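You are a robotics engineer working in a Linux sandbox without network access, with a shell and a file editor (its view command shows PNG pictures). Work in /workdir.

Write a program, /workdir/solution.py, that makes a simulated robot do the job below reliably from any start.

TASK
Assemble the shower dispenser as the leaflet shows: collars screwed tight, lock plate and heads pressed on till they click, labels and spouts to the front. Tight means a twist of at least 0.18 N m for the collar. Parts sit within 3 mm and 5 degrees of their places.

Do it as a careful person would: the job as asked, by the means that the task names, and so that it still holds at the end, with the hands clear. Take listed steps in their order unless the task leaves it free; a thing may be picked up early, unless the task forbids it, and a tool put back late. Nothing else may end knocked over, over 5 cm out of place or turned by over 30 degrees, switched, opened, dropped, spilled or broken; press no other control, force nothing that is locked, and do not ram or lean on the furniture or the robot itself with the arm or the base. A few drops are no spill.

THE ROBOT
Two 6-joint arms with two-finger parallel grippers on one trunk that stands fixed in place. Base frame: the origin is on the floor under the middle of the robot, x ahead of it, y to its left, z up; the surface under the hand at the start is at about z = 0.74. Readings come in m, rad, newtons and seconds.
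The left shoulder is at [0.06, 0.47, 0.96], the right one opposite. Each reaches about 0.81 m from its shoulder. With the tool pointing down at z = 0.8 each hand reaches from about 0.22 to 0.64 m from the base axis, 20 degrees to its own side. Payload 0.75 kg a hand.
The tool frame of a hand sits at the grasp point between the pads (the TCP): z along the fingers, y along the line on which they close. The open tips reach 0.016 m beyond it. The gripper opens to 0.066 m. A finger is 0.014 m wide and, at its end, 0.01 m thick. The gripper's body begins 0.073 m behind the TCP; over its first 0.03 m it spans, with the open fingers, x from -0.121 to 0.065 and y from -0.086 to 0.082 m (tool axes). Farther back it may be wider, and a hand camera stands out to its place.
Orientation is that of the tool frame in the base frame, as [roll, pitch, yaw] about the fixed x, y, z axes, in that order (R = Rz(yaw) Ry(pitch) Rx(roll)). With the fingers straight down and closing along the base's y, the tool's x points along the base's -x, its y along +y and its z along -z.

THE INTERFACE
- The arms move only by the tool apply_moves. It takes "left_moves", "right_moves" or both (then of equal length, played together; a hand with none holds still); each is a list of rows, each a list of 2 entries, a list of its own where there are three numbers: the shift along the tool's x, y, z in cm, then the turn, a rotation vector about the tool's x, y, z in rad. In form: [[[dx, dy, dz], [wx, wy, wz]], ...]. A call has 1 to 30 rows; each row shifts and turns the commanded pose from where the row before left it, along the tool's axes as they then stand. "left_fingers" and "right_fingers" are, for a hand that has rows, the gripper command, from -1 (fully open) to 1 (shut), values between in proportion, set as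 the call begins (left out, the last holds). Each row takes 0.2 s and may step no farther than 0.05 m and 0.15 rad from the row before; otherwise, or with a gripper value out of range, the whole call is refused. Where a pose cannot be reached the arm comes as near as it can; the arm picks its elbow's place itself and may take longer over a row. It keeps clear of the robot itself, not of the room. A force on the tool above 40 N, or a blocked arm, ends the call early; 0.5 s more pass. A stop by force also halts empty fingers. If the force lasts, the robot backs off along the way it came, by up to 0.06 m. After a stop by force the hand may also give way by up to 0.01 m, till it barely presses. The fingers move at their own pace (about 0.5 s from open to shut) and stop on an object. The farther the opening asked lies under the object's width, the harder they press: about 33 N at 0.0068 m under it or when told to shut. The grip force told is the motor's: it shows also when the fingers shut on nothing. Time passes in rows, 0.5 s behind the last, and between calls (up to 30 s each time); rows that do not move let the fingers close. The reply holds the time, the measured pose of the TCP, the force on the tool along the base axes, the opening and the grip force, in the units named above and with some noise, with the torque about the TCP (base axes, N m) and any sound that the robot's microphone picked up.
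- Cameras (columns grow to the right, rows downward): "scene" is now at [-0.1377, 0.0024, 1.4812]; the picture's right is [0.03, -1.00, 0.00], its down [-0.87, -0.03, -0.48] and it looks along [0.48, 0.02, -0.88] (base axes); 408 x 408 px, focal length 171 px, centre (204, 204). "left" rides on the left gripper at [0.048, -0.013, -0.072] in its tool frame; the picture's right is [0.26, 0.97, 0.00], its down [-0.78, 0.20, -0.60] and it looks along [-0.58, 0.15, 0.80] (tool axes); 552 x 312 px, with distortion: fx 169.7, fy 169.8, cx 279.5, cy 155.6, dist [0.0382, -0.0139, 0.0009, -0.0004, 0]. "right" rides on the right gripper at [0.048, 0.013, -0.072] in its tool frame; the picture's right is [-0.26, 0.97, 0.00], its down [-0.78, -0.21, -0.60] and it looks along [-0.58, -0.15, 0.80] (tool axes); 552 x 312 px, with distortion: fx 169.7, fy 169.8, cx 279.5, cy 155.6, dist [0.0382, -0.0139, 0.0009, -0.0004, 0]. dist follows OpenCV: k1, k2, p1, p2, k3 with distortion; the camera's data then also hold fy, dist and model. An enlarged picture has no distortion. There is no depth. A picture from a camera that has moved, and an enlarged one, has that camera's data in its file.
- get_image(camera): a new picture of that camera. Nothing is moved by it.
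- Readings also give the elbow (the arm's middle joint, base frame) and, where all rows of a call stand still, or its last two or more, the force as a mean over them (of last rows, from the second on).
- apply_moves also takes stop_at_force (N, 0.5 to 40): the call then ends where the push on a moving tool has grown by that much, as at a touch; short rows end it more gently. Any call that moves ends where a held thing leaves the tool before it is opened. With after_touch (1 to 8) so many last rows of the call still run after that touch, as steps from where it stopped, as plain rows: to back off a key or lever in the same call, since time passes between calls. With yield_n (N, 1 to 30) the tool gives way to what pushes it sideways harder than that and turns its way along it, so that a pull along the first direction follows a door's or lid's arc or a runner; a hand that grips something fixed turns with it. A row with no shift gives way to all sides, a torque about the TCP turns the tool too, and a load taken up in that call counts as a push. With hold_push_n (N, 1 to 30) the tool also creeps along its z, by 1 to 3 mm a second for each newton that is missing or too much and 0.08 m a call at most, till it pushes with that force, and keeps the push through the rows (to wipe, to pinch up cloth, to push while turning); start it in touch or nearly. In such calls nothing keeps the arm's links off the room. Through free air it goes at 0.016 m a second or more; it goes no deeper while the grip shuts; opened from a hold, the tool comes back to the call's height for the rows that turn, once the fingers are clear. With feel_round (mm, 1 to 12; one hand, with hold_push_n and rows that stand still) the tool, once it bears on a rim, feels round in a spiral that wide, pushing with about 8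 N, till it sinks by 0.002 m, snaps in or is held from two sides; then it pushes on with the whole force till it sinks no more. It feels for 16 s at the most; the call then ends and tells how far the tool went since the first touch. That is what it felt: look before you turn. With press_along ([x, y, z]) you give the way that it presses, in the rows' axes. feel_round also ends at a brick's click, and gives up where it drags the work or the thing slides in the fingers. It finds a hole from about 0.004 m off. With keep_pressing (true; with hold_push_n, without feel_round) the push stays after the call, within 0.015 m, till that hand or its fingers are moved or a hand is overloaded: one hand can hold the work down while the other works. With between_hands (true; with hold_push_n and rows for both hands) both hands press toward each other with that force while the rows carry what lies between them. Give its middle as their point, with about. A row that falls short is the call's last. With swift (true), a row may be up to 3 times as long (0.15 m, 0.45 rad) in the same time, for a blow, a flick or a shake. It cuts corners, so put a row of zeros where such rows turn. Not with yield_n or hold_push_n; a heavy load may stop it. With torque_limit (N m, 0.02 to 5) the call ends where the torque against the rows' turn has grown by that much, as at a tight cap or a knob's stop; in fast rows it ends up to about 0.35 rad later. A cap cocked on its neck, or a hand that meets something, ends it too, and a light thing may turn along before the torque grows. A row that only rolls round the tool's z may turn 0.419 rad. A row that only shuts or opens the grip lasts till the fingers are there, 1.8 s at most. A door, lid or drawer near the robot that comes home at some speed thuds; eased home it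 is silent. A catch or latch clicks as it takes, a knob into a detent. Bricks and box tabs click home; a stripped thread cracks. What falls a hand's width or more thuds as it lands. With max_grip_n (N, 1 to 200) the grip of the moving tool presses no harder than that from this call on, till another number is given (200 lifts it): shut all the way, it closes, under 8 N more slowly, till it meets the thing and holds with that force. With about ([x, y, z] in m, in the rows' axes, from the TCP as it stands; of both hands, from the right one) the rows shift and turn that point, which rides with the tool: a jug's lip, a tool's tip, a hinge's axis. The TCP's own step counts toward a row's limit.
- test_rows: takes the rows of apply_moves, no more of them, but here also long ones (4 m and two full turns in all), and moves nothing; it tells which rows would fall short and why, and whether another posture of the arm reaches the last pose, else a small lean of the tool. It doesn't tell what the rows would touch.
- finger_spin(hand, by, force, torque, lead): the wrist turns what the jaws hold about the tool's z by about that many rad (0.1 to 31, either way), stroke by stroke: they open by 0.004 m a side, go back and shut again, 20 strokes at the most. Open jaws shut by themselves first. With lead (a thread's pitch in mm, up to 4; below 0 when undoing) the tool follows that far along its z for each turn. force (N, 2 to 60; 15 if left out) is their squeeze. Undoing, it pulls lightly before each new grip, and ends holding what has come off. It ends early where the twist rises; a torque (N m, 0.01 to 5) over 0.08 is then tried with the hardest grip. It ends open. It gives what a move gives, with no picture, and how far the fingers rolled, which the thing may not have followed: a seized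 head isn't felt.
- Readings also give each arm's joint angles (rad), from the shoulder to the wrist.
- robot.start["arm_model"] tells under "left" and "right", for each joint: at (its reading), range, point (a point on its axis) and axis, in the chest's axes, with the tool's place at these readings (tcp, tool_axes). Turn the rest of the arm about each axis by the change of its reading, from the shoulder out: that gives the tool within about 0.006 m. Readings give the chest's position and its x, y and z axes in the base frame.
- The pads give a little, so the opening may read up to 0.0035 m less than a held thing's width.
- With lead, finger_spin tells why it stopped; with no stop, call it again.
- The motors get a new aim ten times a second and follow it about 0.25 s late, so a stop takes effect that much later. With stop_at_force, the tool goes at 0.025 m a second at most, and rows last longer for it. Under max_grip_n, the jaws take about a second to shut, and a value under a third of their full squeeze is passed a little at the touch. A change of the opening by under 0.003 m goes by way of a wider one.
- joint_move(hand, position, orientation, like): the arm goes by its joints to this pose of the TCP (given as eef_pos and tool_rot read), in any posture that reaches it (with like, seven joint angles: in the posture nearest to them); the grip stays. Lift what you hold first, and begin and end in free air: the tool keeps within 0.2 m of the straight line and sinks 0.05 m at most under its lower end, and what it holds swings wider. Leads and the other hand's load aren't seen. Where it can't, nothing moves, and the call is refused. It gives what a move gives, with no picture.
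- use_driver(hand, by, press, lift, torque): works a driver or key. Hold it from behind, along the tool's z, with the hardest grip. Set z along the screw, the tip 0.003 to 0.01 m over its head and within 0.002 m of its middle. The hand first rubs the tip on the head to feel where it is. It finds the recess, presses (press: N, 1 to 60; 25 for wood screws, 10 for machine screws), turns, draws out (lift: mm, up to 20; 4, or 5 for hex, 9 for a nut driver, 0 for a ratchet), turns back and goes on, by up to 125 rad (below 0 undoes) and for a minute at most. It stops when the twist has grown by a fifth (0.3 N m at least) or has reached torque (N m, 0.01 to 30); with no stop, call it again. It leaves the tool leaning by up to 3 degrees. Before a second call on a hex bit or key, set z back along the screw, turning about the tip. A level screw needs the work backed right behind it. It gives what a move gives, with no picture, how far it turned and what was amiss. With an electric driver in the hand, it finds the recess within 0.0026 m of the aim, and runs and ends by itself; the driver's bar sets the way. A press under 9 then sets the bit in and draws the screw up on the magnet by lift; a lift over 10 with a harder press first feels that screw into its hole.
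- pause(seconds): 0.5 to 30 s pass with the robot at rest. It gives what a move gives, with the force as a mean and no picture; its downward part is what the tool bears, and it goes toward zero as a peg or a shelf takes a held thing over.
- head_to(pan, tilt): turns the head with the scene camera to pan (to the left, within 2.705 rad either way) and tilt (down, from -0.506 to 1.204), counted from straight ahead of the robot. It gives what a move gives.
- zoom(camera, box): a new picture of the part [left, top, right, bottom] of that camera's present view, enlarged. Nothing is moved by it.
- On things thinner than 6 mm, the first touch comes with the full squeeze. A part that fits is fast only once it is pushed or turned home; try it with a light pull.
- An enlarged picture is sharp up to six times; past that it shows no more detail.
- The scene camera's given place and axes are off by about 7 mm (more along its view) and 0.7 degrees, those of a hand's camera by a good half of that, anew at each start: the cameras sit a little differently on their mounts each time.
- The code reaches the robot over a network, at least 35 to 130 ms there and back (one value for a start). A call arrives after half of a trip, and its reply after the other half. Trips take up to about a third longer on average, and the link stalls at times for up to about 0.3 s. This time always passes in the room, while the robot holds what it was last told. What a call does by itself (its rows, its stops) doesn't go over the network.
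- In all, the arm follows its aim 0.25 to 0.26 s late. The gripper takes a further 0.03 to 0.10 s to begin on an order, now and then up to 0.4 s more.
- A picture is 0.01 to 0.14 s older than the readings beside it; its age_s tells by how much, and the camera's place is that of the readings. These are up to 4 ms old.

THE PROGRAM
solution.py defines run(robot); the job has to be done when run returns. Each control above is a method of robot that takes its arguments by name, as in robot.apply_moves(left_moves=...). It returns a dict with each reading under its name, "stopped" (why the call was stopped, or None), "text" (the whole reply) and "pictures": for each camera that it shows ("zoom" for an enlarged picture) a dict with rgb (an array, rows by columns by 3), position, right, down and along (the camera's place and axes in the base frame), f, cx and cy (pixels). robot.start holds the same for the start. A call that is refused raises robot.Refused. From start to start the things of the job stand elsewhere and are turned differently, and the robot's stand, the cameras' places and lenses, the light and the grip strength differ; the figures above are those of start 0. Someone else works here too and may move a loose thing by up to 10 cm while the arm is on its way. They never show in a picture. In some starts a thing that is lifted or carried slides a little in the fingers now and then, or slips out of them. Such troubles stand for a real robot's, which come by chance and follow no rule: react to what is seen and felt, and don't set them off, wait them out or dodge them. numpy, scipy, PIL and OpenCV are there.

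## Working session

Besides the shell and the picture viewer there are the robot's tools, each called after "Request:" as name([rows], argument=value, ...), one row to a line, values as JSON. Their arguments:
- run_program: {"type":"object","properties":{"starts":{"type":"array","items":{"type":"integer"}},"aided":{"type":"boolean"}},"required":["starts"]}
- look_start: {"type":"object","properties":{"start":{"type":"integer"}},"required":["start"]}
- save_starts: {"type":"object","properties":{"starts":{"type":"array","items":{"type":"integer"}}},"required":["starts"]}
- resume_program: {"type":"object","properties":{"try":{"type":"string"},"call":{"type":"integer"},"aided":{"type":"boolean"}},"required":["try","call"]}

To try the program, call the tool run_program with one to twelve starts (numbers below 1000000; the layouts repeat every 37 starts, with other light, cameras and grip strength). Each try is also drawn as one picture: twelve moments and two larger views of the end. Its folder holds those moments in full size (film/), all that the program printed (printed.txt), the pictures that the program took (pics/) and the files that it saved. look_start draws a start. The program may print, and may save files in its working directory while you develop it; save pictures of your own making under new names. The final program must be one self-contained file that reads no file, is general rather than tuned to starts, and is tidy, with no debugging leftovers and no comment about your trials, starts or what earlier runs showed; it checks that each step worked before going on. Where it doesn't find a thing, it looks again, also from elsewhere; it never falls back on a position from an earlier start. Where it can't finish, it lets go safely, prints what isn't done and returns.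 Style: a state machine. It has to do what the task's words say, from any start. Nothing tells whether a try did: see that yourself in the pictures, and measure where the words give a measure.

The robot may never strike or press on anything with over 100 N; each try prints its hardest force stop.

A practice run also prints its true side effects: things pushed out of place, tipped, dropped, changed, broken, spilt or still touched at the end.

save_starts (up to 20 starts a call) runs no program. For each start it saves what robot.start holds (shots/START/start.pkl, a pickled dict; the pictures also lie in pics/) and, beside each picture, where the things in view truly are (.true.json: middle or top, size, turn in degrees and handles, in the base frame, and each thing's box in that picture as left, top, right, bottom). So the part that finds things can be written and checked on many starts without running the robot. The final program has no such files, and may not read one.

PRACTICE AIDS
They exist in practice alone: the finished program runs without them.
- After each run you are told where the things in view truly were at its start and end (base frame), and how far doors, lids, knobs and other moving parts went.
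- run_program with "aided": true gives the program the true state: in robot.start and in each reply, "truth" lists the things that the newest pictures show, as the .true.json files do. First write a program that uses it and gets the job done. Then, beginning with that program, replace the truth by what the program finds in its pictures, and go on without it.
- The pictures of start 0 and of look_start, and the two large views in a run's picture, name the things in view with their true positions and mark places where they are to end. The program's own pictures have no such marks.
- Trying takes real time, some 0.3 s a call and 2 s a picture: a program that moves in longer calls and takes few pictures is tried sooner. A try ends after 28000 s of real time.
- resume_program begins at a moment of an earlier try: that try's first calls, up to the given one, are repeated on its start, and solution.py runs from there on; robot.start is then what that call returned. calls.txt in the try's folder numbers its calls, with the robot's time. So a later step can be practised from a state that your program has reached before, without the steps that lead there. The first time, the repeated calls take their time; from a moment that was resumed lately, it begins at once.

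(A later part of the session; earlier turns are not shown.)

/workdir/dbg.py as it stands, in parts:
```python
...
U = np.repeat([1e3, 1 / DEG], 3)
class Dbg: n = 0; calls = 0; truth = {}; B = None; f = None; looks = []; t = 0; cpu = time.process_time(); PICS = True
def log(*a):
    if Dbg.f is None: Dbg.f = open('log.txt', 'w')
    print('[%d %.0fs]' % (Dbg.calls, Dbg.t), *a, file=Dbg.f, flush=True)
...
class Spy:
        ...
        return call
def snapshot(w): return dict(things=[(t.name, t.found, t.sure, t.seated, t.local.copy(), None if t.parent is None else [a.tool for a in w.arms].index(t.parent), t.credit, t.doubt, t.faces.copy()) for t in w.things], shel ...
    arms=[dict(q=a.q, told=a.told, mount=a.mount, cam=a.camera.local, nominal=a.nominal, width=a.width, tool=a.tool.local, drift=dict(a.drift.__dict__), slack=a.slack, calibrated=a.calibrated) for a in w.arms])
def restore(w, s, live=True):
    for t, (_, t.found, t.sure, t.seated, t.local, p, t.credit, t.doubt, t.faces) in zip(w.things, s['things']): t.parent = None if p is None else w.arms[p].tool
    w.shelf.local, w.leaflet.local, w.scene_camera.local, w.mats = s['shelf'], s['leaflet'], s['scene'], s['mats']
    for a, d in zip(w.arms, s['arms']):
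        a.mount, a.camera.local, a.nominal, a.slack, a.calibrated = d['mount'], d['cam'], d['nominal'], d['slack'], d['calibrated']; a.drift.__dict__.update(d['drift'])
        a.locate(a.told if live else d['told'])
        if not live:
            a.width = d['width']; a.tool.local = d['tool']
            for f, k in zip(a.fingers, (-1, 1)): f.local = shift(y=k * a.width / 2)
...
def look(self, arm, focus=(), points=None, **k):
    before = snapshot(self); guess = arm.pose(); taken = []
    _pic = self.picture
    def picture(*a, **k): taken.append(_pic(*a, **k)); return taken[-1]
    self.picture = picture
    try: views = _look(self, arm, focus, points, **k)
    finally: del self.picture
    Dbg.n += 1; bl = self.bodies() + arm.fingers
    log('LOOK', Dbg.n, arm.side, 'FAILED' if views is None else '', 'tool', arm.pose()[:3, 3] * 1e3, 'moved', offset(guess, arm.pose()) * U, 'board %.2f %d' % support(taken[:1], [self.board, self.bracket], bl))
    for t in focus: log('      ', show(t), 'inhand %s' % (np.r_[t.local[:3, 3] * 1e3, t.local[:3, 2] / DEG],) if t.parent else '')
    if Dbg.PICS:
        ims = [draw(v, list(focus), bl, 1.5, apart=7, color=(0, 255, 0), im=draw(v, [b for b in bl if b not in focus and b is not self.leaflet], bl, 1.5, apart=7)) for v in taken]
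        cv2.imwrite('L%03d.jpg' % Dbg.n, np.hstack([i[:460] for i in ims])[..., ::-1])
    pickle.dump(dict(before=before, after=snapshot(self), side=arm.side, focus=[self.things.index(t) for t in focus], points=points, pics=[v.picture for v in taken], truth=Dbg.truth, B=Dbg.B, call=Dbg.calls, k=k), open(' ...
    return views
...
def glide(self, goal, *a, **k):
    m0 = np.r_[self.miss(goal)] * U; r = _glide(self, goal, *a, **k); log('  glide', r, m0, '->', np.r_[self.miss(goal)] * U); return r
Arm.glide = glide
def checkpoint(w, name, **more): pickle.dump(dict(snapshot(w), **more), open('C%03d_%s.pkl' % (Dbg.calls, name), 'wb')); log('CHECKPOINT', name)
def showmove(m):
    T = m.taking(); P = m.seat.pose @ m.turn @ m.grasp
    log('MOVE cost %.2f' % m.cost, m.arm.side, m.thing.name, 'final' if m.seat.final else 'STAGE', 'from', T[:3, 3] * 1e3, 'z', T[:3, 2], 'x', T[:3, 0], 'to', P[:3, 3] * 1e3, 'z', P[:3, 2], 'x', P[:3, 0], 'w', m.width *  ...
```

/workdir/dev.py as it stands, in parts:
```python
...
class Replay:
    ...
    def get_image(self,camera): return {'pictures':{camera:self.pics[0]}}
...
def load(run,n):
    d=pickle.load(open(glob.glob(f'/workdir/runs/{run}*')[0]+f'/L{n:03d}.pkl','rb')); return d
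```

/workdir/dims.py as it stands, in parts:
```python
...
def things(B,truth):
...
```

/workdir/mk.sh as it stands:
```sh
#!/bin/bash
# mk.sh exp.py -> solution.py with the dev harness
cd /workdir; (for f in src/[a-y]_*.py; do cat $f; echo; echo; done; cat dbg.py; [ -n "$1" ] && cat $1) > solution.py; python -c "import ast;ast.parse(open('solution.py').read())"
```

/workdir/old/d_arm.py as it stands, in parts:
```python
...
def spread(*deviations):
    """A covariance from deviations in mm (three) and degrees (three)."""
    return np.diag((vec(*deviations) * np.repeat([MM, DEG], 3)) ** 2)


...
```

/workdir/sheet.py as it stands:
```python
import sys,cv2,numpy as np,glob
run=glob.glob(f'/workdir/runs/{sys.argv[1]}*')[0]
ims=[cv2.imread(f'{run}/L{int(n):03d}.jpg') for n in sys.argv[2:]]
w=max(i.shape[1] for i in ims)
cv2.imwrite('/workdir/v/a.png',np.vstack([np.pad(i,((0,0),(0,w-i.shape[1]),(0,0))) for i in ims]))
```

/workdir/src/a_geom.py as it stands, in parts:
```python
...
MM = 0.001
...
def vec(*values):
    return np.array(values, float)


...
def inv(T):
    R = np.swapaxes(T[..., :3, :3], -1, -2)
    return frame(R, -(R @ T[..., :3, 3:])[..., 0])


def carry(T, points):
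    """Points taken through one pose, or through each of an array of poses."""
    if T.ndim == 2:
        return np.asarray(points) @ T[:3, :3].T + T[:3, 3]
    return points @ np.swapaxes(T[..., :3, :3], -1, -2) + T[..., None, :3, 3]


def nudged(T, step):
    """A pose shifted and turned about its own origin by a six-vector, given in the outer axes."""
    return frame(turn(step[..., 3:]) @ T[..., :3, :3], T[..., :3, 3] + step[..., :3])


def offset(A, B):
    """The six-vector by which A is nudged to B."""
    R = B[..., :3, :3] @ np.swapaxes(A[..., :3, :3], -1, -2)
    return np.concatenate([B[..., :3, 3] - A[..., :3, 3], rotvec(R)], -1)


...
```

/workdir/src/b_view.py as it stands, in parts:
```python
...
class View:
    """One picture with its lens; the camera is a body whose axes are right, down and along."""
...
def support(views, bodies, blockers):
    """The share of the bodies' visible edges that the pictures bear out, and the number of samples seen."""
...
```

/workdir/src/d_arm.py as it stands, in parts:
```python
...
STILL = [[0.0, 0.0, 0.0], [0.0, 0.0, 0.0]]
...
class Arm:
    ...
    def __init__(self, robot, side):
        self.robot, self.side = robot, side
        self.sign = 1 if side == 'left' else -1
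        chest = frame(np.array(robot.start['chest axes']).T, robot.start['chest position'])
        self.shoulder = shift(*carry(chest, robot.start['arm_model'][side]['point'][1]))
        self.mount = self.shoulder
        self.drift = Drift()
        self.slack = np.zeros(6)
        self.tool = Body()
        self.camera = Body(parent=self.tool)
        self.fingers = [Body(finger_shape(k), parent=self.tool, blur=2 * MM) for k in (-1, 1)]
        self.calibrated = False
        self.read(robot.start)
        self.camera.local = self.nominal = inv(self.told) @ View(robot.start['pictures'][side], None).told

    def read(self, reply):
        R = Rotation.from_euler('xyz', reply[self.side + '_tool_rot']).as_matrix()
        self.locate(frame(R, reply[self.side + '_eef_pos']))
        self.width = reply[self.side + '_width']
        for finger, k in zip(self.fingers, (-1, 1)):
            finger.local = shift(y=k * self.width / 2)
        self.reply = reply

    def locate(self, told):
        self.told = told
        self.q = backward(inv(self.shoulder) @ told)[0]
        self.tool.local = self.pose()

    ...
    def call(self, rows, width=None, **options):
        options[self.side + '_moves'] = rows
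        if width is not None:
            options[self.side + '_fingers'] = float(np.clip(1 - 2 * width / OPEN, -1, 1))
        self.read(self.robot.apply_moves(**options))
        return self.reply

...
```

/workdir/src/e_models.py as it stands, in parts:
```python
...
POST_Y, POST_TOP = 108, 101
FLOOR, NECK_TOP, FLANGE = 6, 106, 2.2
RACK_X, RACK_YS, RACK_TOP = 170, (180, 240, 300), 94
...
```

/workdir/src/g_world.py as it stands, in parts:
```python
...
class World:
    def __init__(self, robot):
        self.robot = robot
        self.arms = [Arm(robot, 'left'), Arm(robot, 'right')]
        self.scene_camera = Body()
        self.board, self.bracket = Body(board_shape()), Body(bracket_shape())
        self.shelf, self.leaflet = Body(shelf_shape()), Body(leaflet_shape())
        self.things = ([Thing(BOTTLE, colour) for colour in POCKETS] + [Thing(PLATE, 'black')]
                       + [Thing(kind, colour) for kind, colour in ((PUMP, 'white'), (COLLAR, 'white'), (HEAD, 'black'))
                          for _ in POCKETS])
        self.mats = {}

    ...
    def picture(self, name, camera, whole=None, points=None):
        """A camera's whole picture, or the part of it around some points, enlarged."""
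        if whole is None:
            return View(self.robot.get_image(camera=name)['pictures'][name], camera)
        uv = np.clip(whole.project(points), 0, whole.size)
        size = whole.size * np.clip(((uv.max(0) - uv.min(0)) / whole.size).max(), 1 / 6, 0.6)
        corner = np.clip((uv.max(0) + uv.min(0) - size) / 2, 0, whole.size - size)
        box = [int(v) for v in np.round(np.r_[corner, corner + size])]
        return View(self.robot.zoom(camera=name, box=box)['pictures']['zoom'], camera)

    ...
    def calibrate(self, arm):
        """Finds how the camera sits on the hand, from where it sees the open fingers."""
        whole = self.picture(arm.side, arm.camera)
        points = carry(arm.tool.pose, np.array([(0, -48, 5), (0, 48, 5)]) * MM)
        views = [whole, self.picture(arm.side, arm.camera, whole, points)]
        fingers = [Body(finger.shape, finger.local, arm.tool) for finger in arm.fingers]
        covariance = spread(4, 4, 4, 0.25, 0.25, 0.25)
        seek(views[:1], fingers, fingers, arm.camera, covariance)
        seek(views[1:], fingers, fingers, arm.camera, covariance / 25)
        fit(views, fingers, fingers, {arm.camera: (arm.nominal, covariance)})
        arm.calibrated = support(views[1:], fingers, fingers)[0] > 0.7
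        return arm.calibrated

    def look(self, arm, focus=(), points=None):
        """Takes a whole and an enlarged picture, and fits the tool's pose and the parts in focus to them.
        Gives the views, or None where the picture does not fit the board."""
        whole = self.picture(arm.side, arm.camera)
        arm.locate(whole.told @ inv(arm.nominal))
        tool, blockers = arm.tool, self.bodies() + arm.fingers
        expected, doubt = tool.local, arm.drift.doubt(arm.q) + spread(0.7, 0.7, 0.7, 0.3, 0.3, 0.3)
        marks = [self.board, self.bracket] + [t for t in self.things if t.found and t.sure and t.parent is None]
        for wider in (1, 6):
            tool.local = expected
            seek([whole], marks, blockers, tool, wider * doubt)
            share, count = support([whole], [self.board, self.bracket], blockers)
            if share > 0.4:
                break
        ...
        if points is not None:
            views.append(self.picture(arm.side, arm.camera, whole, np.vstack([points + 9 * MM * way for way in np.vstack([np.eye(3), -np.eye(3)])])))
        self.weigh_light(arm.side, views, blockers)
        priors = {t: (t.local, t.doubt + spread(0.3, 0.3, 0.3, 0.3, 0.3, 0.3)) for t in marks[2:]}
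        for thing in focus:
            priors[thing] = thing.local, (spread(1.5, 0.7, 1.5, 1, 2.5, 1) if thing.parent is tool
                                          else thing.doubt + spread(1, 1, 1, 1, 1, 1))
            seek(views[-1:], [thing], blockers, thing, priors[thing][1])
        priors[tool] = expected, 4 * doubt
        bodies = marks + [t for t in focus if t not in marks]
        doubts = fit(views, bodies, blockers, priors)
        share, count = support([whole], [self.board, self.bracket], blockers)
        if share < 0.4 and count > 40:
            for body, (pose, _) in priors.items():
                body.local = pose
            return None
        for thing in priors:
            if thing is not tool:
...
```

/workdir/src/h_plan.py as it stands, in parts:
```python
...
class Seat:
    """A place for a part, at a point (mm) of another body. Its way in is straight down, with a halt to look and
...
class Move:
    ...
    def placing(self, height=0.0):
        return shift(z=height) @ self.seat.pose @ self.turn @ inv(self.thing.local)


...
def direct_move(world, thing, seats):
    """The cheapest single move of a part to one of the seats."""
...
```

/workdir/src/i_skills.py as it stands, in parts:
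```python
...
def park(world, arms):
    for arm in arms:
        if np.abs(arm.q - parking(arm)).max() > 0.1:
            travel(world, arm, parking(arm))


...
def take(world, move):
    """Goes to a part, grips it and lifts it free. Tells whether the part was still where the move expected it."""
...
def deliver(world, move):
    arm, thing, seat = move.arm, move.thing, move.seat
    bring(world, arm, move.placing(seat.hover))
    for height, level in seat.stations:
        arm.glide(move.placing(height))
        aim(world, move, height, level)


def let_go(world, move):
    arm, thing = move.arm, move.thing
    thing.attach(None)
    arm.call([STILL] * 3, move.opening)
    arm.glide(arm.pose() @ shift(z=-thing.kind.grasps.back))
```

```bash
cd /workdir && python - <<'E'
s=open('src/g_world.py').read()
s=s.replace('''        if whole is None:
            return View(self.robot.get_image(camera=name)['pictures'][name], camera)
''','''        if whole is None:
            reply = self.robot.get_image(camera=name)
            for arm in self.arms:
                arm.read(reply)
            return View(reply['pictures'][name], camera)
''')
s=s.replace('''        arm.locate(whole.told @ inv(arm.nominal))
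''','')
s=s.replace('''        whole = self.picture(arm.side, arm.camera)
        points = carry(arm.tool''','''        whole = self.picture(arm.side, arm.camera)
        arm.camera.local = nominal = inv(arm.told) @ whole.told
        points = carry(arm.tool''')
s=s.replace("{arm.camera: (arm.nominal, covariance)}","{arm.camera: (nominal, covariance)}")
s=s.replace('''        priors[tool] = expected, 4 * doubt
''','''        priors[self.bracket] = self.bracket.local, self.bracket.doubt + spread(0.3, 0.3, 0.01, 0.01, 0.01, 0.15)
        priors[tool] = expected, 4 * doubt
''')
s=s.replace('''        self.shelf, self.leaflet =''','''        self.bracket.doubt = spread(0.5, 0.5, 0.01, 0.01, 0.01, 0.2)
        self.shelf, self.leaflet =''')
open('src/g_world.py','w').write(s)
s=open('src/d_arm.py').read()
s=s.replace("self.camera.local = self.nominal = inv","self.camera.local = inv")
open('src/d_arm.py','w').write(s)
s=open('src/e_models.py').read()
s=s.replace("FLOOR, NECK_TOP, FLANGE = 6, 106, 2.2","FLOOR, NECK_TOP, FLANGE = 8, 106, 2.2")
open('src/e_models.py','w').write(s)
s=open('dbg.py').read()
s=s.replace("nominal=a.nominal, ","").replace("a.camera.local, a.nominal, a.slack","a.camera.local, a.slack").replace("d['cam'], d['nominal'], ","d['cam'], ")
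s=s.replace("shelf=w.shelf.local,","shelf=w.shelf.local, bracket=(w.bracket.local, w.bracket.doubt),")
s=s.replace("    for a, d in zip(w.arms, s['arms']):\n","    if 'bracket' in s: w.bracket.local, w.bracket.doubt = s['bracket']\n    for a, d in zip(w.arms, s['arms']):\n")
s=s.replace("""'board %.2f %d' % support(taken[:1], [self.board, self.bracket], bl))""","""'board %.2f %d' % support(taken[:1], [self.board, self.bracket], bl), 'br', (offset(np.eye(4), self.bracket.local) * U)[[0, 1, 5]])""")
s=s.replace("def checkpoint(w, name, **more): pickle.dump(dict(snapshot(w), **more)","def checkpoint(w, name, **more): pickle.dump(dict(snapshot(w), B=Dbg.B, **more)")
s+='''def resume(robot, run, name):
    import glob
    f = sorted(glob.glob('/workdir/runs/%s*/C*%s.pkl' % (run, name)))[-1]; s = pickle.load(open(f, 'rb')); Dbg.calls = int(os.path.basename(f)[1:4]); Dbg.B = s.get('B', Dbg.B)
    if 'arm_model' not in robot.start or 'left' not in robot.start.get('pictures', {}):
        st = pickle.load(open('/workdir/shots/0/start.pkl', 'rb')); robot.start = dict(st, **{k: v for k, v in robot.start.items() if k != 'pictures'})
    w = World(robot); restore(w, s); return w, s
'''
s=s.replace("class Dbg: n = 0;","class Dbg: last = None; n = 0;")
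open('dbg.py','w').write(s)
E
cat > lg.sh <<'E'
#!/bin/bash
# lg.sh run [from] [to]: condensed log
f=$(ls -d /workdir/runs/$1*|head -1)/log.txt
grep -v "apply_moves . [0-9]* \({'[a-z]*_fingers': -\?[0-9.]*}\)\? F \[[^]]*\] w [0-9.]* g [0-9]* *$" $f | awk -v a=${2:-0} -v b=${3:-99999} '{ if (match($0,/^\[[0-9]+/)) n=substr($0,2,RLENGTH-1)+0; if (n>=a && n<=b) print }' | sed 's/  */ /g; s/\[ /[/g' | cut -c1-${W:-260}
E
chmod +x lg.sh; ls runs/015_start1/C*; ./lg.sh 015 160 | grep -v BRACKET | grep -v settle | tail -32
cat > exp.py <<'E'
def run(robot):
    robot = Spy(robot)
    try:
        w, s = resume(robot, '015', 'bottles'); Dbg.B = vec(.345, -.06, .75)
        seats = [Seat(b, (0, 0, NECK_TOP), [(108, -88), (93, -88), (45, -35), (6, 0)]) for b in w.things[:3]]
        todo = list(w.things[4:7])
        while todo:
            m = min((direct_move(w, b, seats) for b in todo), key=lambda m: m.cost); showmove(m)
            if not take(w, m): continue
            deliver(w, m)
            a = m.arm
            a.glide(m.placing(0.5 * MM), touch=True); w.look(a, [m.thing])
            let_go(w, m); w.look(a, [m.thing, m.seat.on]); todo.remove(m.thing); m.thing.seated = True; seats.remove(m.seat)
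        park(w, w.arms); checkpoint(w, 'pumps')
    except Exception:
        log(traceback.format_exc()); print(traceback.format_exc())
E
./mk.sh exp.py
```

```text
runs/015_start1/C085_over.pkl
runs/015_start1/C152_over.pkl
runs/015_start1/C229_over.pkl
runs/015_start1/C245_bottles.pkl
[220 360s] apply_moves l 1 F [-4.7 8.6 -0.7] w 22.1 g 26 left joints allow a turn about the tool's z of: [3.142, -2.793]
[221 361s] apply_moves l 1 F [4.8 -11.5 -4.8] w 22.1 g 25 left joints allow a turn about the tool's z of: [3.142, -2.793]
[222 362s] apply_moves l 1 F [0.7 -1.8 3.6] w 22.1 g 26 left joints allow a turn about the tool's z of: [3.142, -2.793]
[223 363s] apply_moves l 1 F [-9.1 22.4 -0.4] w 22.1 g 26 left joints allow a turn about the tool's z of: [3.142, -2.793]
[224 364s] apply_moves l 1 F [10.9 -26.9 -0.8] w 22.1 g 26 left joints allow a turn about the tool's z of: [3.142, -2.793]
[225 364s] apply_moves l 1 F [-6.9 14.9 0.2] w 22.1 g 26 left joints allow a turn about the tool's z of: [3.142, -2.793]
[227 364s] LOOK 39 left tool [-1.7 -61. 143.2] moved [-0.4 0.1 -0.5 0.2 -0.4 0. ] board 0.71 177
[227 364s] orange bottle cr 0.57 c[0.2 -63.6 89.5] yaw 0.3 lean 0.4 TRUE c[1. -64. 89.] yaw 0.0 tilt 0 err [-0.8 0.4 0.5] inhand [50.6 -0.4 94.8 -28.5 0.2 -49.7]
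[228 366s] apply_moves l 1 F [10.4 -25.7 -2.3] w 22.1 g 26 left joints allow a turn about the tool's z of: [3.142, -2.793]
[229 366s] apply_moves l 1 F [7.4 -18. -3.3] w 22.1 g 26 left joints allow a turn about the tool's z of: [3.142, -2.967]
[229 366s] CHECKPOINT over
[230 367s] apply_moves l 3 F [2.3 -2.8 4.5] w 22.1 g 26 left joints allow a turn about the tool's z of: [3.142, -2.793]
[230 367s] glide True [-0.3 0.4 -11. 0. -0.2 0.2] -> [-0.1 0.5 1.1 0.1 -0.1 0.2]
[232 367s] LOOK 40 left tool [-1. -61.5 130.9] moved [0.5 0.2 -0.5 0.2 -0. 0.1] board 0.72 172
[232 367s] orange bottle cr 0.74 c[0.6 -64.2 77.4] yaw -0.3 lean 0.1 TRUE c[1. -65. 77.] yaw -1.0 tilt 1 err [-0.4 0.8 0.4] inhand [50.5 -0.4 94.7 -28.4 0.2 -49.7]
[233 369s] apply_moves l 3 F [1.7 -3.5 3.9] w 22.1 g 26 left joints allow a turn about the tool's z of: [3.142, -2.793]
[233 369s] glide True [-0.6 0.2 -9.6 -0.1 0. 0.3] -> [-0.1 0.6 0.4 0.1 -0.1 0.2]
[235 369s] LOOK 41 left tool [-1. -61.5 120.5] moved [0.6 0.3 -0.3 0.2 -0. 0.1] board 0.65 133
[235 369s] orange bottle cr 0.69 c[0.6 -64.2 67.1] yaw -0.2 lean 0.1 TRUE c[1. -65. 66.] yaw 0.0 tilt 1 err [-0.4 0.8 1.1] inhand [50.4 -0.4 94.7 -28.4 0.2 -49.8]
[236 371s] apply_moves l 3 F [1.4 -3.4 8.6] w 22.1 g 26 left joints allow a turn about the tool's z of: [3.142, -2.793]
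[236 371s] glide True [-0.6 0.2 -8.3 -0.1 -0. 0.2] -> [-0.4 1.6 -3.7 0.2 -0.1 -0. ]
[238 371s] LOOK 42 left tool [-0.8 -62.4 115.6] moved [0.5 0.5 -0.3 0.1 -0.1 -0. ] board 0.64 123
[238 371s] orange bottle cr 0.73 c[0.8 -65.1 62.2] yaw -0.3 lean 0.0 TRUE c[1. -65. 61.] yaw 0.0 tilt 1 err [-0.2 -0.1 1.2] inhand [50.6 -0.3 94.6 -28.5 0.1 -49.7]
[239 373s] apply_moves l 3 {'left_fingers': -0.23636363636363633} F [0. -1.1 5.2] w 41.0 g 0 left joints allow a turn about the tool's z of: [3.142, -2.793]
[240 375s] apply_moves l 10 F [8.1 -20.2 -3.8] w 41.0 g 0 left joints allow a turn about the tool's z of: [3.142, -2.793]
[240 375s] glide True [-16.8 27.7 56.3 0. 0. 0. ] -> [-1.4 0.8 -3.6 0.7 -0.2 0.1]
[242 375s] LOOK 43 left tool [-16.9 -35.9 174.6] moved [-0.1 0.2 -0.7 0.1 -0.2 0.1] board 0.67 258
[242 375s] orange bottle cr 0.80 c[0.4 -64.5 61.8] yaw -0.2 lean 0.3 TRUE c[1. -65. 61.] yaw 0.0 tilt 0 err [-0.6 0.5 0.8] 
[243 383s] apply_moves l 30 F [13.6 -7.8 1.7] w 41.0 g 0 left joints allow a turn about the tool's z of: [2.967, -2.967]
[244 389s] apply_moves l 30 F [10.5 1.1 3.9] w 41.0 g 0 left joints allow a turn about the tool's z of: [2.793, -3.142]
[245 395s] apply_moves l 26 F [6.1 3.1 4.5] w 41.0 g 0 left joints allow a turn about the tool's z of: [2.618, -3.316]
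[245 395s] CHECKPOINT bottles
```

Request:
resume_program(try="015_start1", call=245, aided=true)

```text
start 1: the program ran to its end; ended at 411 s after 4 calls; force stops 0; side effects: none; picture: runs/016_start1/film.png
truly, at the start (base frame, m): shampoo bottle middle [0.329, 0.112, 0.803], turned 126.0 degrees; pump middle [0.515, 0.24, 0.816], turned -90.0 degrees; conditioner bottle middle [0.44, 0.076, 0.803], turned 80.0 degrees; pump middle [0.515, 0.18, 0.816], turned -90.0 degrees; body wash bottle middle [0.267, 0.232, 0.803], turned 12.0 degrees; pump middle [0.515, 0.12, 0.816], turned -90.0 degrees; collar middle [0.34, -0.255, 0.758], turned -90.0 degrees; pump head middle [0.491, -0.275, 0.772], turned -90.0 degrees; collar middle [0.327, -0.317, 0.758], turned 38.0 degrees; pump head middle [0.491, -0.335, 0.772], turned -90.0 degrees; collar middle [0.34, -0.375, 0.758], turned -90.0 degrees; pump head middle [0.491, -0.395, 0.772], turned -90.0 degrees; lock plate middle [0.51, -0.09, 0.766], turned -90.0 degrees; dispenser bracket middle [0.345, -0.06, 0.806], turned -90.0 degrees; dispenser parts board middle [0.415, -0.06, 0.792], turned -90.0 degrees
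truly, at the end (base frame, m): shampoo bottle middle [0.347, 0.001, 0.811], turned -89.0 degrees; pump middle [0.515, 0.24, 0.816], turned -90.0 degrees; conditioner bottle middle [0.347, -0.063, 0.811], turned -90.0 degrees; pump middle [0.515, 0.18, 0.816], turned -90.0 degrees; body wash bottle middle [0.347, -0.127, 0.811], turned -90.0 degrees; pump middle [0.515, 0.12, 0.816], turned -90.0 degrees; collar middle [0.34, -0.255, 0.758], turned -90.0 degrees; pump head middle [0.491, -0.275, 0.772], turned -90.0 degrees; collar middle [0.327, -0.317, 0.758], turned 38.0 degrees; pump head middle [0.491, -0.335, 0.772], turned -90.0 degrees; collar middle [0.34, -0.375, 0.758], turned -90.0 degrees; pump head middle [0.491, -0.395, 0.772], turned -90.0 degrees; lock plate middle [0.51, -0.09, 0.766], turned -90.0 degrees; yellow cloth middle [0.419, 0.465, 0.746]; blue towel middle [0.693, 0.467, 0.75]; dispenser parts board middle [0.415, -0.06, 0.792], turned -90.0 degrees
Traceback (most recent call last):
  File "solution.py", line 1777, in run
    if not take(w, m): continue
           ~~~~^^^^^^
  File "solution.py", line 1614, in take
    if not examine(world, arm, thing):
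           ~~~~~~~^^^^^^^^^^^^^^^^^^^
  File "solution.py", line 1598, in examine
    views = world.look(arm, [thing])
  File "solution.py", line 1733, in look
    try: views = _look(self, arm, focus, points, **k)
                 ~~~~~^^^^^^^^^^^^^^^^^^^^^^^^^^^^^^^
  File "solution.py", line 1237, in look
    whole = self.picture(arm.side, arm.camera)
  File "solution.py", line 1731, in picture
    def picture(*a, **k): taken.append(_pic(*a, **k)); return taken[-1]
                                       ~~~~^^^^^^^^^
  File "solution.py", line 1112, in picture
    arm.read(reply)
    ~~~~~~~~^^^^^^^
  File "solution.py", line 606, in read
    R = Rotation.from_euler('xyz', reply[self.side + '_tool_rot']).as_matrix()
                                   ~~~~~^^^^^^^^^^^^^^^^^^^^^^^^^
KeyError: 'left_tool_rot'
```

```bash
cd /workdir && python - <<'E'
s=open('src/g_world.py').read()
s=s.replace('''            reply = self.robot.get_image(camera=name)
            for arm in self.arms:
                arm.read(reply)
            return View(reply['pictures'][name], camera)
''','''            return View(self.robot.get_image(camera=name)['pictures'][name], camera)
''')
s=s.replace('''        arm.camera.local = nominal = inv(arm.told) @ whole.told
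''','''        arm.camera.local = nominal = inv(arm.told) @ whole.told
''')
s=s.replace('''        whole = self.picture(arm.side, arm.camera)
        tool, blockers''','''        whole = self.picture(arm.side, arm.camera)
        arm.read_camera(whole.told)
        tool, blockers''')
open('src/g_world.py','w').write(s)
s=open('src/d_arm.py').read()
s=s.replace('''    def locate(self''','''    def read_camera(self, told):
        """The camera's place in a picture is a later reading of the tool's pose than that of the last move."""
        self.mountings.append(inv(self.told) @ told)
        first = self.mountings[0]
        self.locate(told @ inv(nudged(first, np.median(offset(first, np.array(self.mountings)), 0))))

    def locate(self''')
s=s.replace('''        self.calibrated = False
''','''        self.calibrated, self.mountings = False, []
''')
open('src/d_arm.py','w').write(s)
s=open('exp.py').read()
s=s.replace('''        seats = [''','''        a = w.arms[0]; T0 = a.told
        for i in range(5):
            a.call([STILL]); p = View(robot.get_image(camera='left')['pictures']['left'], None).told; log(offset(T0, a.told) * U * 10, offset(a.camera.local, inv(a.told) @ p) * U * 10)
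        seats = [''')
open('exp.py','w').write(s)
E
./mk.sh exp.py
```

```text
(no output)
```

Request:
resume_program(try="015_start1", call=245, aided=true)

```text
start 1: the program ran to its end; ended at 683 s after 299 calls; force stops 0; side effects: none; picture: runs/017_start1/film.png
truly, at the start (base frame, m): shampoo bottle middle [0.329, 0.112, 0.803], turned 126.0 degrees; pump middle [0.515, 0.24, 0.816], turned -90.0 degrees; conditioner bottle middle [0.44, 0.076, 0.803], turned 80.0 degrees; pump middle [0.515, 0.18, 0.816], turned -90.0 degrees; body wash bottle middle [0.267, 0.232, 0.803], turned 12.0 degrees; pump middle [0.515, 0.12, 0.816], turned -90.0 degrees; collar middle [0.34, -0.255, 0.758], turned -90.0 degrees; pump head middle [0.491, -0.275, 0.772], turned -90.0 degrees; collar middle [0.327, -0.317, 0.758], turned 38.0 degrees; pump head middle [0.491, -0.335, 0.772], turned -90.0 degrees; collar middle [0.34, -0.375, 0.758], turned -90.0 degrees; pump head middle [0.491, -0.395, 0.772], turned -90.0 degrees; lock plate middle [0.51, -0.09, 0.766], turned -90.0 degrees; dispenser bracket middle [0.345, -0.06, 0.806], turned -90.0 degrees; dispenser parts board middle [0.415, -0.06, 0.792], turned -90.0 degrees
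truly, at the end (base frame, m): shampoo bottle middle [0.346, 0.002, 0.811], turned -90.0 degrees; pump middle [0.346, 0.002, 0.836], turned -61.0 degrees; conditioner bottle middle [0.347, -0.062, 0.811], turned -91.0 degrees; pump middle [0.347, -0.063, 0.836], turned -45.0 degrees; body wash bottle middle [0.347, -0.126, 0.811], turned -90.0 degrees; pump middle [0.347, -0.126, 0.836], turned -83.0 degrees; collar middle [0.34, -0.255, 0.758], turned -90.0 degrees; pump head middle [0.491, -0.275, 0.772], turned -90.0 degrees; collar middle [0.327, -0.317, 0.758], turned 38.0 degrees; pump head middle [0.491, -0.335, 0.772], turned -90.0 degrees; collar middle [0.34, -0.375, 0.758], turned -90.0 degrees; pump head middle [0.491, -0.395, 0.772], turned -90.0 degrees; lock plate middle [0.51, -0.09, 0.766], turned -90.0 degrees; yellow cloth middle [0.419, 0.465, 0.746]
```

```bash
cd /workdir && ./lg.sh 017 0 330 | head -90
```

```text
[247 395s] [-4. -6. -5. -1.5 0.7 0. ] [50. -9.3 -13.6 -1.4 3.6 -0.1]
[249 396s] [-5. -7. -7. -1.9 1.8 -0.6] [51.4 -9.7 -13.7 -1.2 2.6 -0.6]
[251 397s] [-5. -8. -7. -1.9 1.8 -0.6] [51. -8.8 -12.7 -1.1 2.8 -0.7]
[253 397s] [-6. -8. -8. -1.9 1.8 -0.6] [50.4 -10.1 -12.7 -1.1 2.9 -0.7]
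[255 398s] [-6. -9. -9. -1.9 1.8 -0.6] [51. -8.8 -13.7 -1. 3.1 -0.7]
[255 398s] MOVE cost 0.90 left pump final from [170.2 300. 115. ] z [0. 0. -1.] x [-1. 0. -0.] to [-0.1 64.5 134.3] z [0. 0. -1.] x [-0.9 -0.5 0. ] w 12.0
[260 416s] LOOK 1 left tool [170.3 303.6 152.2] moved [-0.3 -0.6 0.6 -0.2 -0.2 0.1] board 0.72 262 br [0. 0. 0.]
[260 416s] pump cr 0.84 c[170.2 299.8 65.5] yaw -0.0 lean 0.3 TRUE c[170. 300. 66.] yaw 0.0 tilt 0 err [0.2 -0.2 -0.5] 
[261 417s] settle True [-0.6 -3.8 7.4 -1.2 -0.4 -0.2] -> [-1.2 0. 2. -0.1 -0.2 0. ]
[262 419s] glide True [-1. 0. -29. -0.1 -0.2 0. ] -> [1. -0.5 -2.1 -0. -0.3 0. ]
[264 419s] LOOK 2 left tool [169.1 299.9 130.4] moved [0.2 -0.4 -0.2 0.1 0.1 0.1] board 0.70 243 br [0. 0. 0.]
[264 419s] pump cr 0.86 c[170.2 299.7 65.6] yaw -0.0 lean 0.2 TRUE c[170. 300. 66.] yaw 0.0 tilt 0 err [0.2 -0.3 -0.4] 
[264 419s] settle True [0.9 -0.2 -1.8 -0.1 -0.3 -0.1] -> [0.9 -0.2 -1.8 -0.1 -0.3 -0.1]
[265 420s] glide True [1. -0.2 -15.8 -0.1 -0.3 -0.1] -> [-0.4 1.7 -0.2 0.4 0.2 -0.1]
[267 422s] settle True [-0.4 1.7 -0.2 0.4 0.2 -0.1] -> [-0.3 -0.7 0.3 -0.1 -0.2 0.3]
[268 423s] apply_moves l 4 {'max_grip_n': 200, 'left_fingers': 1.0} F [4.1 -2.5 0.4] w 10.8 g 26 
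[269 427s] glide True [0. 0. 100. 0. 0. 0.] -> [1.6 -0.6 0.7 0.2 0. -0.1]
[270 434s] BRACKET [2. -3. 0.] 0.0
[272 437s] glide True [-1.3 0.4 2.2 -0.7 0.6 0. ] -> [-0.7 1.3 1.8 -0.4 -0. -0.2]
[274 437s] LOOK 3 left tool [1.4 65.5 242.1] moved [-0.1 1.8 0.9 -0.2 0.4 -0.1] board 0.63 317 br [1.4 -1.2 -0.5]
[274 437s] pump cr 0.40 c[1.4 66.3 191.9] yaw 30.0 lean 0.8 TRUE c[-1. 64. 192.] yaw 30.0 tilt 0 err [2.4 2.3 -0.1] inhand [-0.3 0.2 22. 0.7 -0.1 -57.3]
[274 437s] green bottle cr 0.72 c[1.8 61.7 63. ] yaw 0.5 lean 0.4 TRUE c[2. 61. 61.] yaw 1.0 tilt 0 err [-0.2 0.7 2. ] 
[282 443s] settle False [0.6 -5.2 3.1 -0.8 0. -0. ] -> [-0.3 0.3 -1.4 0.2 -0.1 0.1]
[284 443s] LOOK 4 left tool [2.4 61.9 246.5] moved [-0.2 -0. -0.1 -0. -0.1 -0. ] board 0.66 327 br [1.4 -1.7 -0.4]
[284 443s] pump cr 0.43 c[1.9 61.4 196.4] yaw 29.9 lean 0.8 TRUE c[0. 59. 197.] yaw 30.0 tilt 1 err [1.9 2.4 -0.6] inhand [-0. 0.1 22. 0.1 0.1 -57.3]
[284 443s] green bottle cr 0.74 c[1.4 62. 63.3] yaw 0.7 lean 0.5 TRUE c[2. 61. 61.] yaw 1.0 tilt 0 err [-0.6 1. 2.3] 
[289 448s] settle True [0.3 1.5 -1. 0.7 -0.4 0.1] -> [0.4 -0.1 -0.8 0.1 0. 0. ]
[291 448s] LOOK 5 left tool [1.2 62. 246.5] moved [-0.2 -0.4 0.3 -0. -0. 0.1] board 0.63 321 br [1.6 -2. -0.4]
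[291 448s] pump cr 0.44 c[1.2 62.1 196.3] yaw 30.1 lean 0.2 TRUE c[-1. 60. 197.] yaw 30.0 tilt 0 err [2.2 2.1 -0.7] inhand [-0.1 0.1 22.2 -0. 0.2 -57.3]
[291 448s] green bottle cr 0.73 c[1.6 61.8 63.5] yaw 0.7 lean 0.4 TRUE c[2. 61. 61.] yaw 1.0 tilt 0 err [-0.4 0.8 2.5] 
[292 449s] settle True [0.8 0.1 -0.6 0.2 -0. -0.1] -> [0.3 0.4 0.8 -0. -0.1 0.4]
[294 449s] LOOK 6 left tool [1.8 60.9 245.1] moved [0.1 -0.5 0. 0. 0. 0. ] board 0.63 319 br [1.9 -2.1 -0.2]
[294 449s] pump cr 0.43 c[1.9 61.3 194.6] yaw 29.7 lean 0.1 TRUE c[0. 59. 196.] yaw 30.0 tilt 0 err [1.9 2.3 -1.4] inhand [-0.3 0.2 22.4 0. 0.2 -57.3]
[294 449s] green bottle cr 0.74 c[1.5 61.7 63.2] yaw 0.7 lean 0.4 TRUE c[2. 61. 61.] yaw 1.0 tilt 0 err [-0.5 0.7 2.2] 
[295 451s] glide True [-0.1 0.5 -14.3 -0. -0.1 0.3] -> [0.2 -0.3 0.2 -0.1 -0.1 0.3]
[297 451s] LOOK 7 left tool [1.5 61. 230.2] moved [0. -0.7 -0.4 0. -0.1 0.1] board 0.65 329 br [1.8 -2.2 -0.2]
[297 451s] pump cr 0.43 c[1.5 61.4 179.2] yaw 29.8 lean 0.4 TRUE c[0. 60. 181.] yaw 30.0 tilt 0 err [1.5 1.4 -1.8] inhand [-0.3 0.2 22.9 -0.4 0.3 -57.3]
[297 451s] green bottle cr 0.71 c[1.5 61.6 63.1] yaw 0.8 lean 0.4 TRUE c[2. 61. 61.] yaw 1.0 tilt 0 err [-0.5 0.6 2.1] 
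[299 453s] settle True [0.7 0.5 1. 0.2 -0.3 0.2] -> [0.3 -0.2 -0.2 -0. 0.1 -0.1]
[301 453s] LOOK 8 left tool [1.3 60.8 231.4] moved [0.3 -0.4 0. 0. 0. 0.1] board 0.66 323 br [1.9 -2.3 -0.2]
[301 453s] pump cr 0.44 c[1.6 61.3 180.2] yaw 30.2 lean 0.3 TRUE c[0. 60. 182.] yaw 30.0 tilt 1 err [1.6 1.3 -1.8] inhand [-0.4 0.2 23.1 -0.8 0.4 -57.3]
[301 453s] green bottle cr 0.75 c[1.5 61.5 62.9] yaw 0.8 lean 0.5 TRUE c[2. 61. 61.] yaw 1.0 tilt 0 err [-0.5 0.5 1.9] 
[302 454s] settle True [0.6 0.5 -0.2 0.2 -0.2 -0.2] -> [0.1 0.3 -0.6 0.2 0.1 -0.1]
[304 454s] LOOK 9 left tool [1.5 60.7 232.1] moved [0.2 -0.3 0.3 0.1 0. -0. ] board 0.69 325 br [1.8 -2.4 -0.3]
[304 454s] pump cr 0.41 c[2.5 61.8 181. ] yaw 30.0 lean 0.9 TRUE c[0. 60. 183.] yaw 30.0 tilt 1 err [2.5 1.8 -2. ] inhand [-0.7 0.3 23. 0. 0.2 -57.3]
[304 454s] green bottle cr 0.71 c[1.6 61.6 62.9] yaw 0.9 lean 0.4 TRUE c[2. 61. 61.] yaw 1.0 tilt 0 err [-0.4 0.6 1.9] 
[306 457s] settle True [-1.2 -0.8 -1. -0.6 0.7 -0. ] -> [0. -0.2 -0.4 0. -0.1 0.1]
[308 457s] LOOK 10 left tool [2. 60.9 232.1] moved [0.1 -0.3 0.6 -0.1 -0.1 0.2] board 0.62 335 br [1.7 -2.5 -0.2]
[308 457s] pump cr 0.44 c[1.9 61.1 180.9] yaw 30.1 lean 0.6 TRUE c[0. 60. 183.] yaw 30.0 tilt 0 err [1.9 1.1 -2.1] inhand [-0.4 0.3 23.1 -0.4 0.4 -57.3]
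[308 457s] green bottle cr 0.74 c[1.3 61.7 62.6] yaw 0.9 lean 0.5 TRUE c[2. 61. 61.] yaw 1.0 tilt 0 err [-0.7 0.7 1.6] 
[316 464s] settle False [0.4 1. -1.2 0.5 -0.4 -0.1] -> [-0.8 -1.7 1.6 -0.3 0.2 -0.1]
[317 466s] glide True [-0.4 -1.1 -46.4 -0.3 0.2 -0.1] -> [0.5 1.7 -2.5 0.6 0.1 -0.2]
[319 466s] LOOK 11 left tool [0.6 59.1 185.4] moved [-0.4 -0.1 0. -0. 0. -0. ] board 0.69 288 br [1.7 -2.4 -0.2]
[319 466s] pump cr 0.37 c[0.5 58.9 134.1] yaw 30.1 lean 1.3 TRUE c[0. 58. 136.] yaw 30.0 tilt 0 err [0.5 0.9 -1.9] inhand [-0.2 0.3 23.2 -1.3 0.6 -57.3]
[319 466s] green bottle cr 0.80 c[1.6 61.4 62.5] yaw 0.8 lean 0.1 TRUE c[2. 61. 61.] yaw 1.0 tilt 0 err [-0.4 0.4 1.5] 
[325 472s] settle True [1.3 2.6 -2.5 1.2 -0.6 -0.1] -> [0.3 -0.2 1.9 -0.3 -0.4 0. ]
[327 472s] LOOK 12 left tool [1.5 60.6 180.8] moved [0.1 0.1 -0.1 -0. -0. 0. ] board 0.66 270 br [1.7 -2.6 -0.1]
[327 472s] pump cr 0.43 c[1.3 61.9 129.3] yaw 30.0 lean 1.0 TRUE c[1. 61. 132.] yaw 30.0 tilt 1 err [0.3 0.9 -2.7] inhand [-0.3 0.5 23.4 -1.5 0.1 -57.3]
[327 472s] green bottle cr 0.76 c[1.5 61.2 62.6] yaw 0.8 lean 0.1 TRUE c[2. 61. 61.] yaw 1.0 tilt 0 err [-0.5 0.2 1.6] 
[329 474s] settle True [0.4 -0.9 2.4 -0.5 -0.8 0. ] -> [0.2 0.1 -0.7 -0.1 0. 0. ]
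```

```bash
cd /workdir && python sheet.py 017 2 5 12; ./lg.sh 017 330 350 | cut -c1-200; ls runs/017*/C*
```

```text
[331 474s] LOOK 13 left tool [0.6 59.9 183.7] moved [-0.2 -0.2 -0.3 0. -0.1 0.1] board 0.67 291 br [1.7 -2.7 -0. ]
[331 474s] pump cr 0.53 c[1.4 60.5 132.1] yaw 30.1 lean 0.5 TRUE c[1. 60. 135.] yaw 30.0 tilt 2 err [0.4 0.5 -2.9] inhand [-0.2 0.3 23.5 -1.6 0.6 -57.3]
[331 474s] green bottle cr 0.74 c[1.6 61.2 62.2] yaw 0.7 lean 0.2 TRUE c[2. 61. 61.] yaw 1.0 tilt 0 err [-0.4 0.2 1.2] 
[332 476s] glide True [0.5 0.3 -39.8 0.4 0.4 -0.1] -> [-0.1 0.3 -1.1 0.3 0.2 0.2]
[334 476s] LOOK 14 left tool [1.1 59.7 144.8] moved [-0.1 -0.2 -0.2 0.1 0.1 0.1] board 0.66 257 br [1.9 -2.6 -0. ]
[334 476s] pump cr 0.45 c[1.4 60.1 93.2] yaw 29.9 lean 0.6 TRUE c[1. 59. 95.] yaw 30.0 tilt 2 err [0.4 1.1 -1.8] inhand [-0.1 0.2 23.5 -2.1 0.6 -57.3]
[334 476s] green bottle cr 0.68 c[1.7 61.1 62.1] yaw 0.4 lean 0.2 TRUE c[1. 60. 61.] yaw 1.0 tilt 0 err [0.7 1.1 1.1] 
[335 478s] glide True [0.1 0.4 -6.5 0.4 -0.4 0.1] -> [-0.1 -0.7 2.9 -0.4 -0.3 0. ]
[337 478s] LOOK 15 left tool [1.8 60.6 135.5] moved [0.4 -0.2 0.1 -0. 0.2 -0.1] board 0.67 263 br [1.7 -2.6 -0.2]
[337 478s] pump cr 0.40 c[2.1 61.5 83.9] yaw 29.9 lean 0.2 TRUE c[2. 61. 86.] yaw 30.0 tilt 2 err [0.1 0.5 -2.1] inhand [-0.1 0.2 23.5 -2.1 1.1 -57.2]
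[339 482s] glide True [-1. -1.5 45. 0. 0. 0. ] -> [0.6 0.3 0.6 -0.4 -0.3 0. ]
[341 482s] LOOK 16 left tool [0.9 58.6 179.6] moved [0.4 -0.1 1. 0. 0.1 0. ] board 0.68 387 br [1.7 -2.7 -0.2]
[341 482s] pump cr 0.79 c[1.7 61.6 84.6] yaw 29.8 lean 0.3 TRUE c[1. 61. 86.] yaw 30.0 tilt 0 err [0.7 0.6 -1.4] 
[341 482s] green bottle cr 0.80 c[1.7 61.4 61.2] yaw 0.7 lean 0.7 TRUE c[1. 61. 61.] yaw 0.0 tilt 0 err [0.7 0.4 0.2] 
[341 482s] MOVE cost 1.88 left pump final from [171.2 242.1 114. ] z [-0.1 -0.3 -0.9] x [0.2 0.9 -0.3] to [1.4 -0.7 135.7] z [0.2 -0.3 -0.9] x [-0.5 0.8 -0.3] w 12.0
[345 494s] LOOK 17 left tool [176.9 257. 155.8] moved [0.8 0.1 0.9 0.1 -0.1 -0.1] board 0.85 185 br [1.7 -2.7 -0.2]
[345 494s] pump cr 0.67 c[169.6 239.3 65. ] yaw 0.2 lean 0.3 TRUE c[170. 240. 66.] yaw 0.0 tilt 0 err [-0.4 -0.7 -1. ] 
[346 495s] settle True [-2.2 -0.4 0.2 0.4 0. -0.1] -> [0.3 1.2 0.9 0.1 0. 0.5]
[347 497s] glide True [-2.6 -9. -28.2 0.1 0. 0.5] -> [0.5 0.2 -1.6 -0. -0.1 -0.2]
[349 497s] LOOK 18 left tool [172.1 246.6 127.9] moved [0.7 0.4 -0.5 -0. -0.1 0.1] board 0.82 180 br [1.7 -2.7 -0.2]
[349 497s] pump cr 0.70 c[169.7 239.5 65.2] yaw 0.2 lean 0.4 TRUE c[170. 240. 66.] yaw 0.0 tilt 0 err [-0.3 -0.5 -0.8] 
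[349 497s] settle True [-0.3 -0.1 -0.9 0.2 -0.1 -0.3] -> [-0.3 -0.1 -0.9 0.2 -0.1 -0.3]
[350 499s] glide True [-1.5 -4.7 -14.1 0.2 -0.1 -0.3] -> [0.5 0.6 0.8 0.2 -0.3 0.1]
[350 499s] settle True [0.5 0.6 0.8 0.2 -0.3 0.1] -> [0.5 0.6 0.8 0.2 -0.3 0.1]
runs/017_start1/C544_pumps.pkl
```

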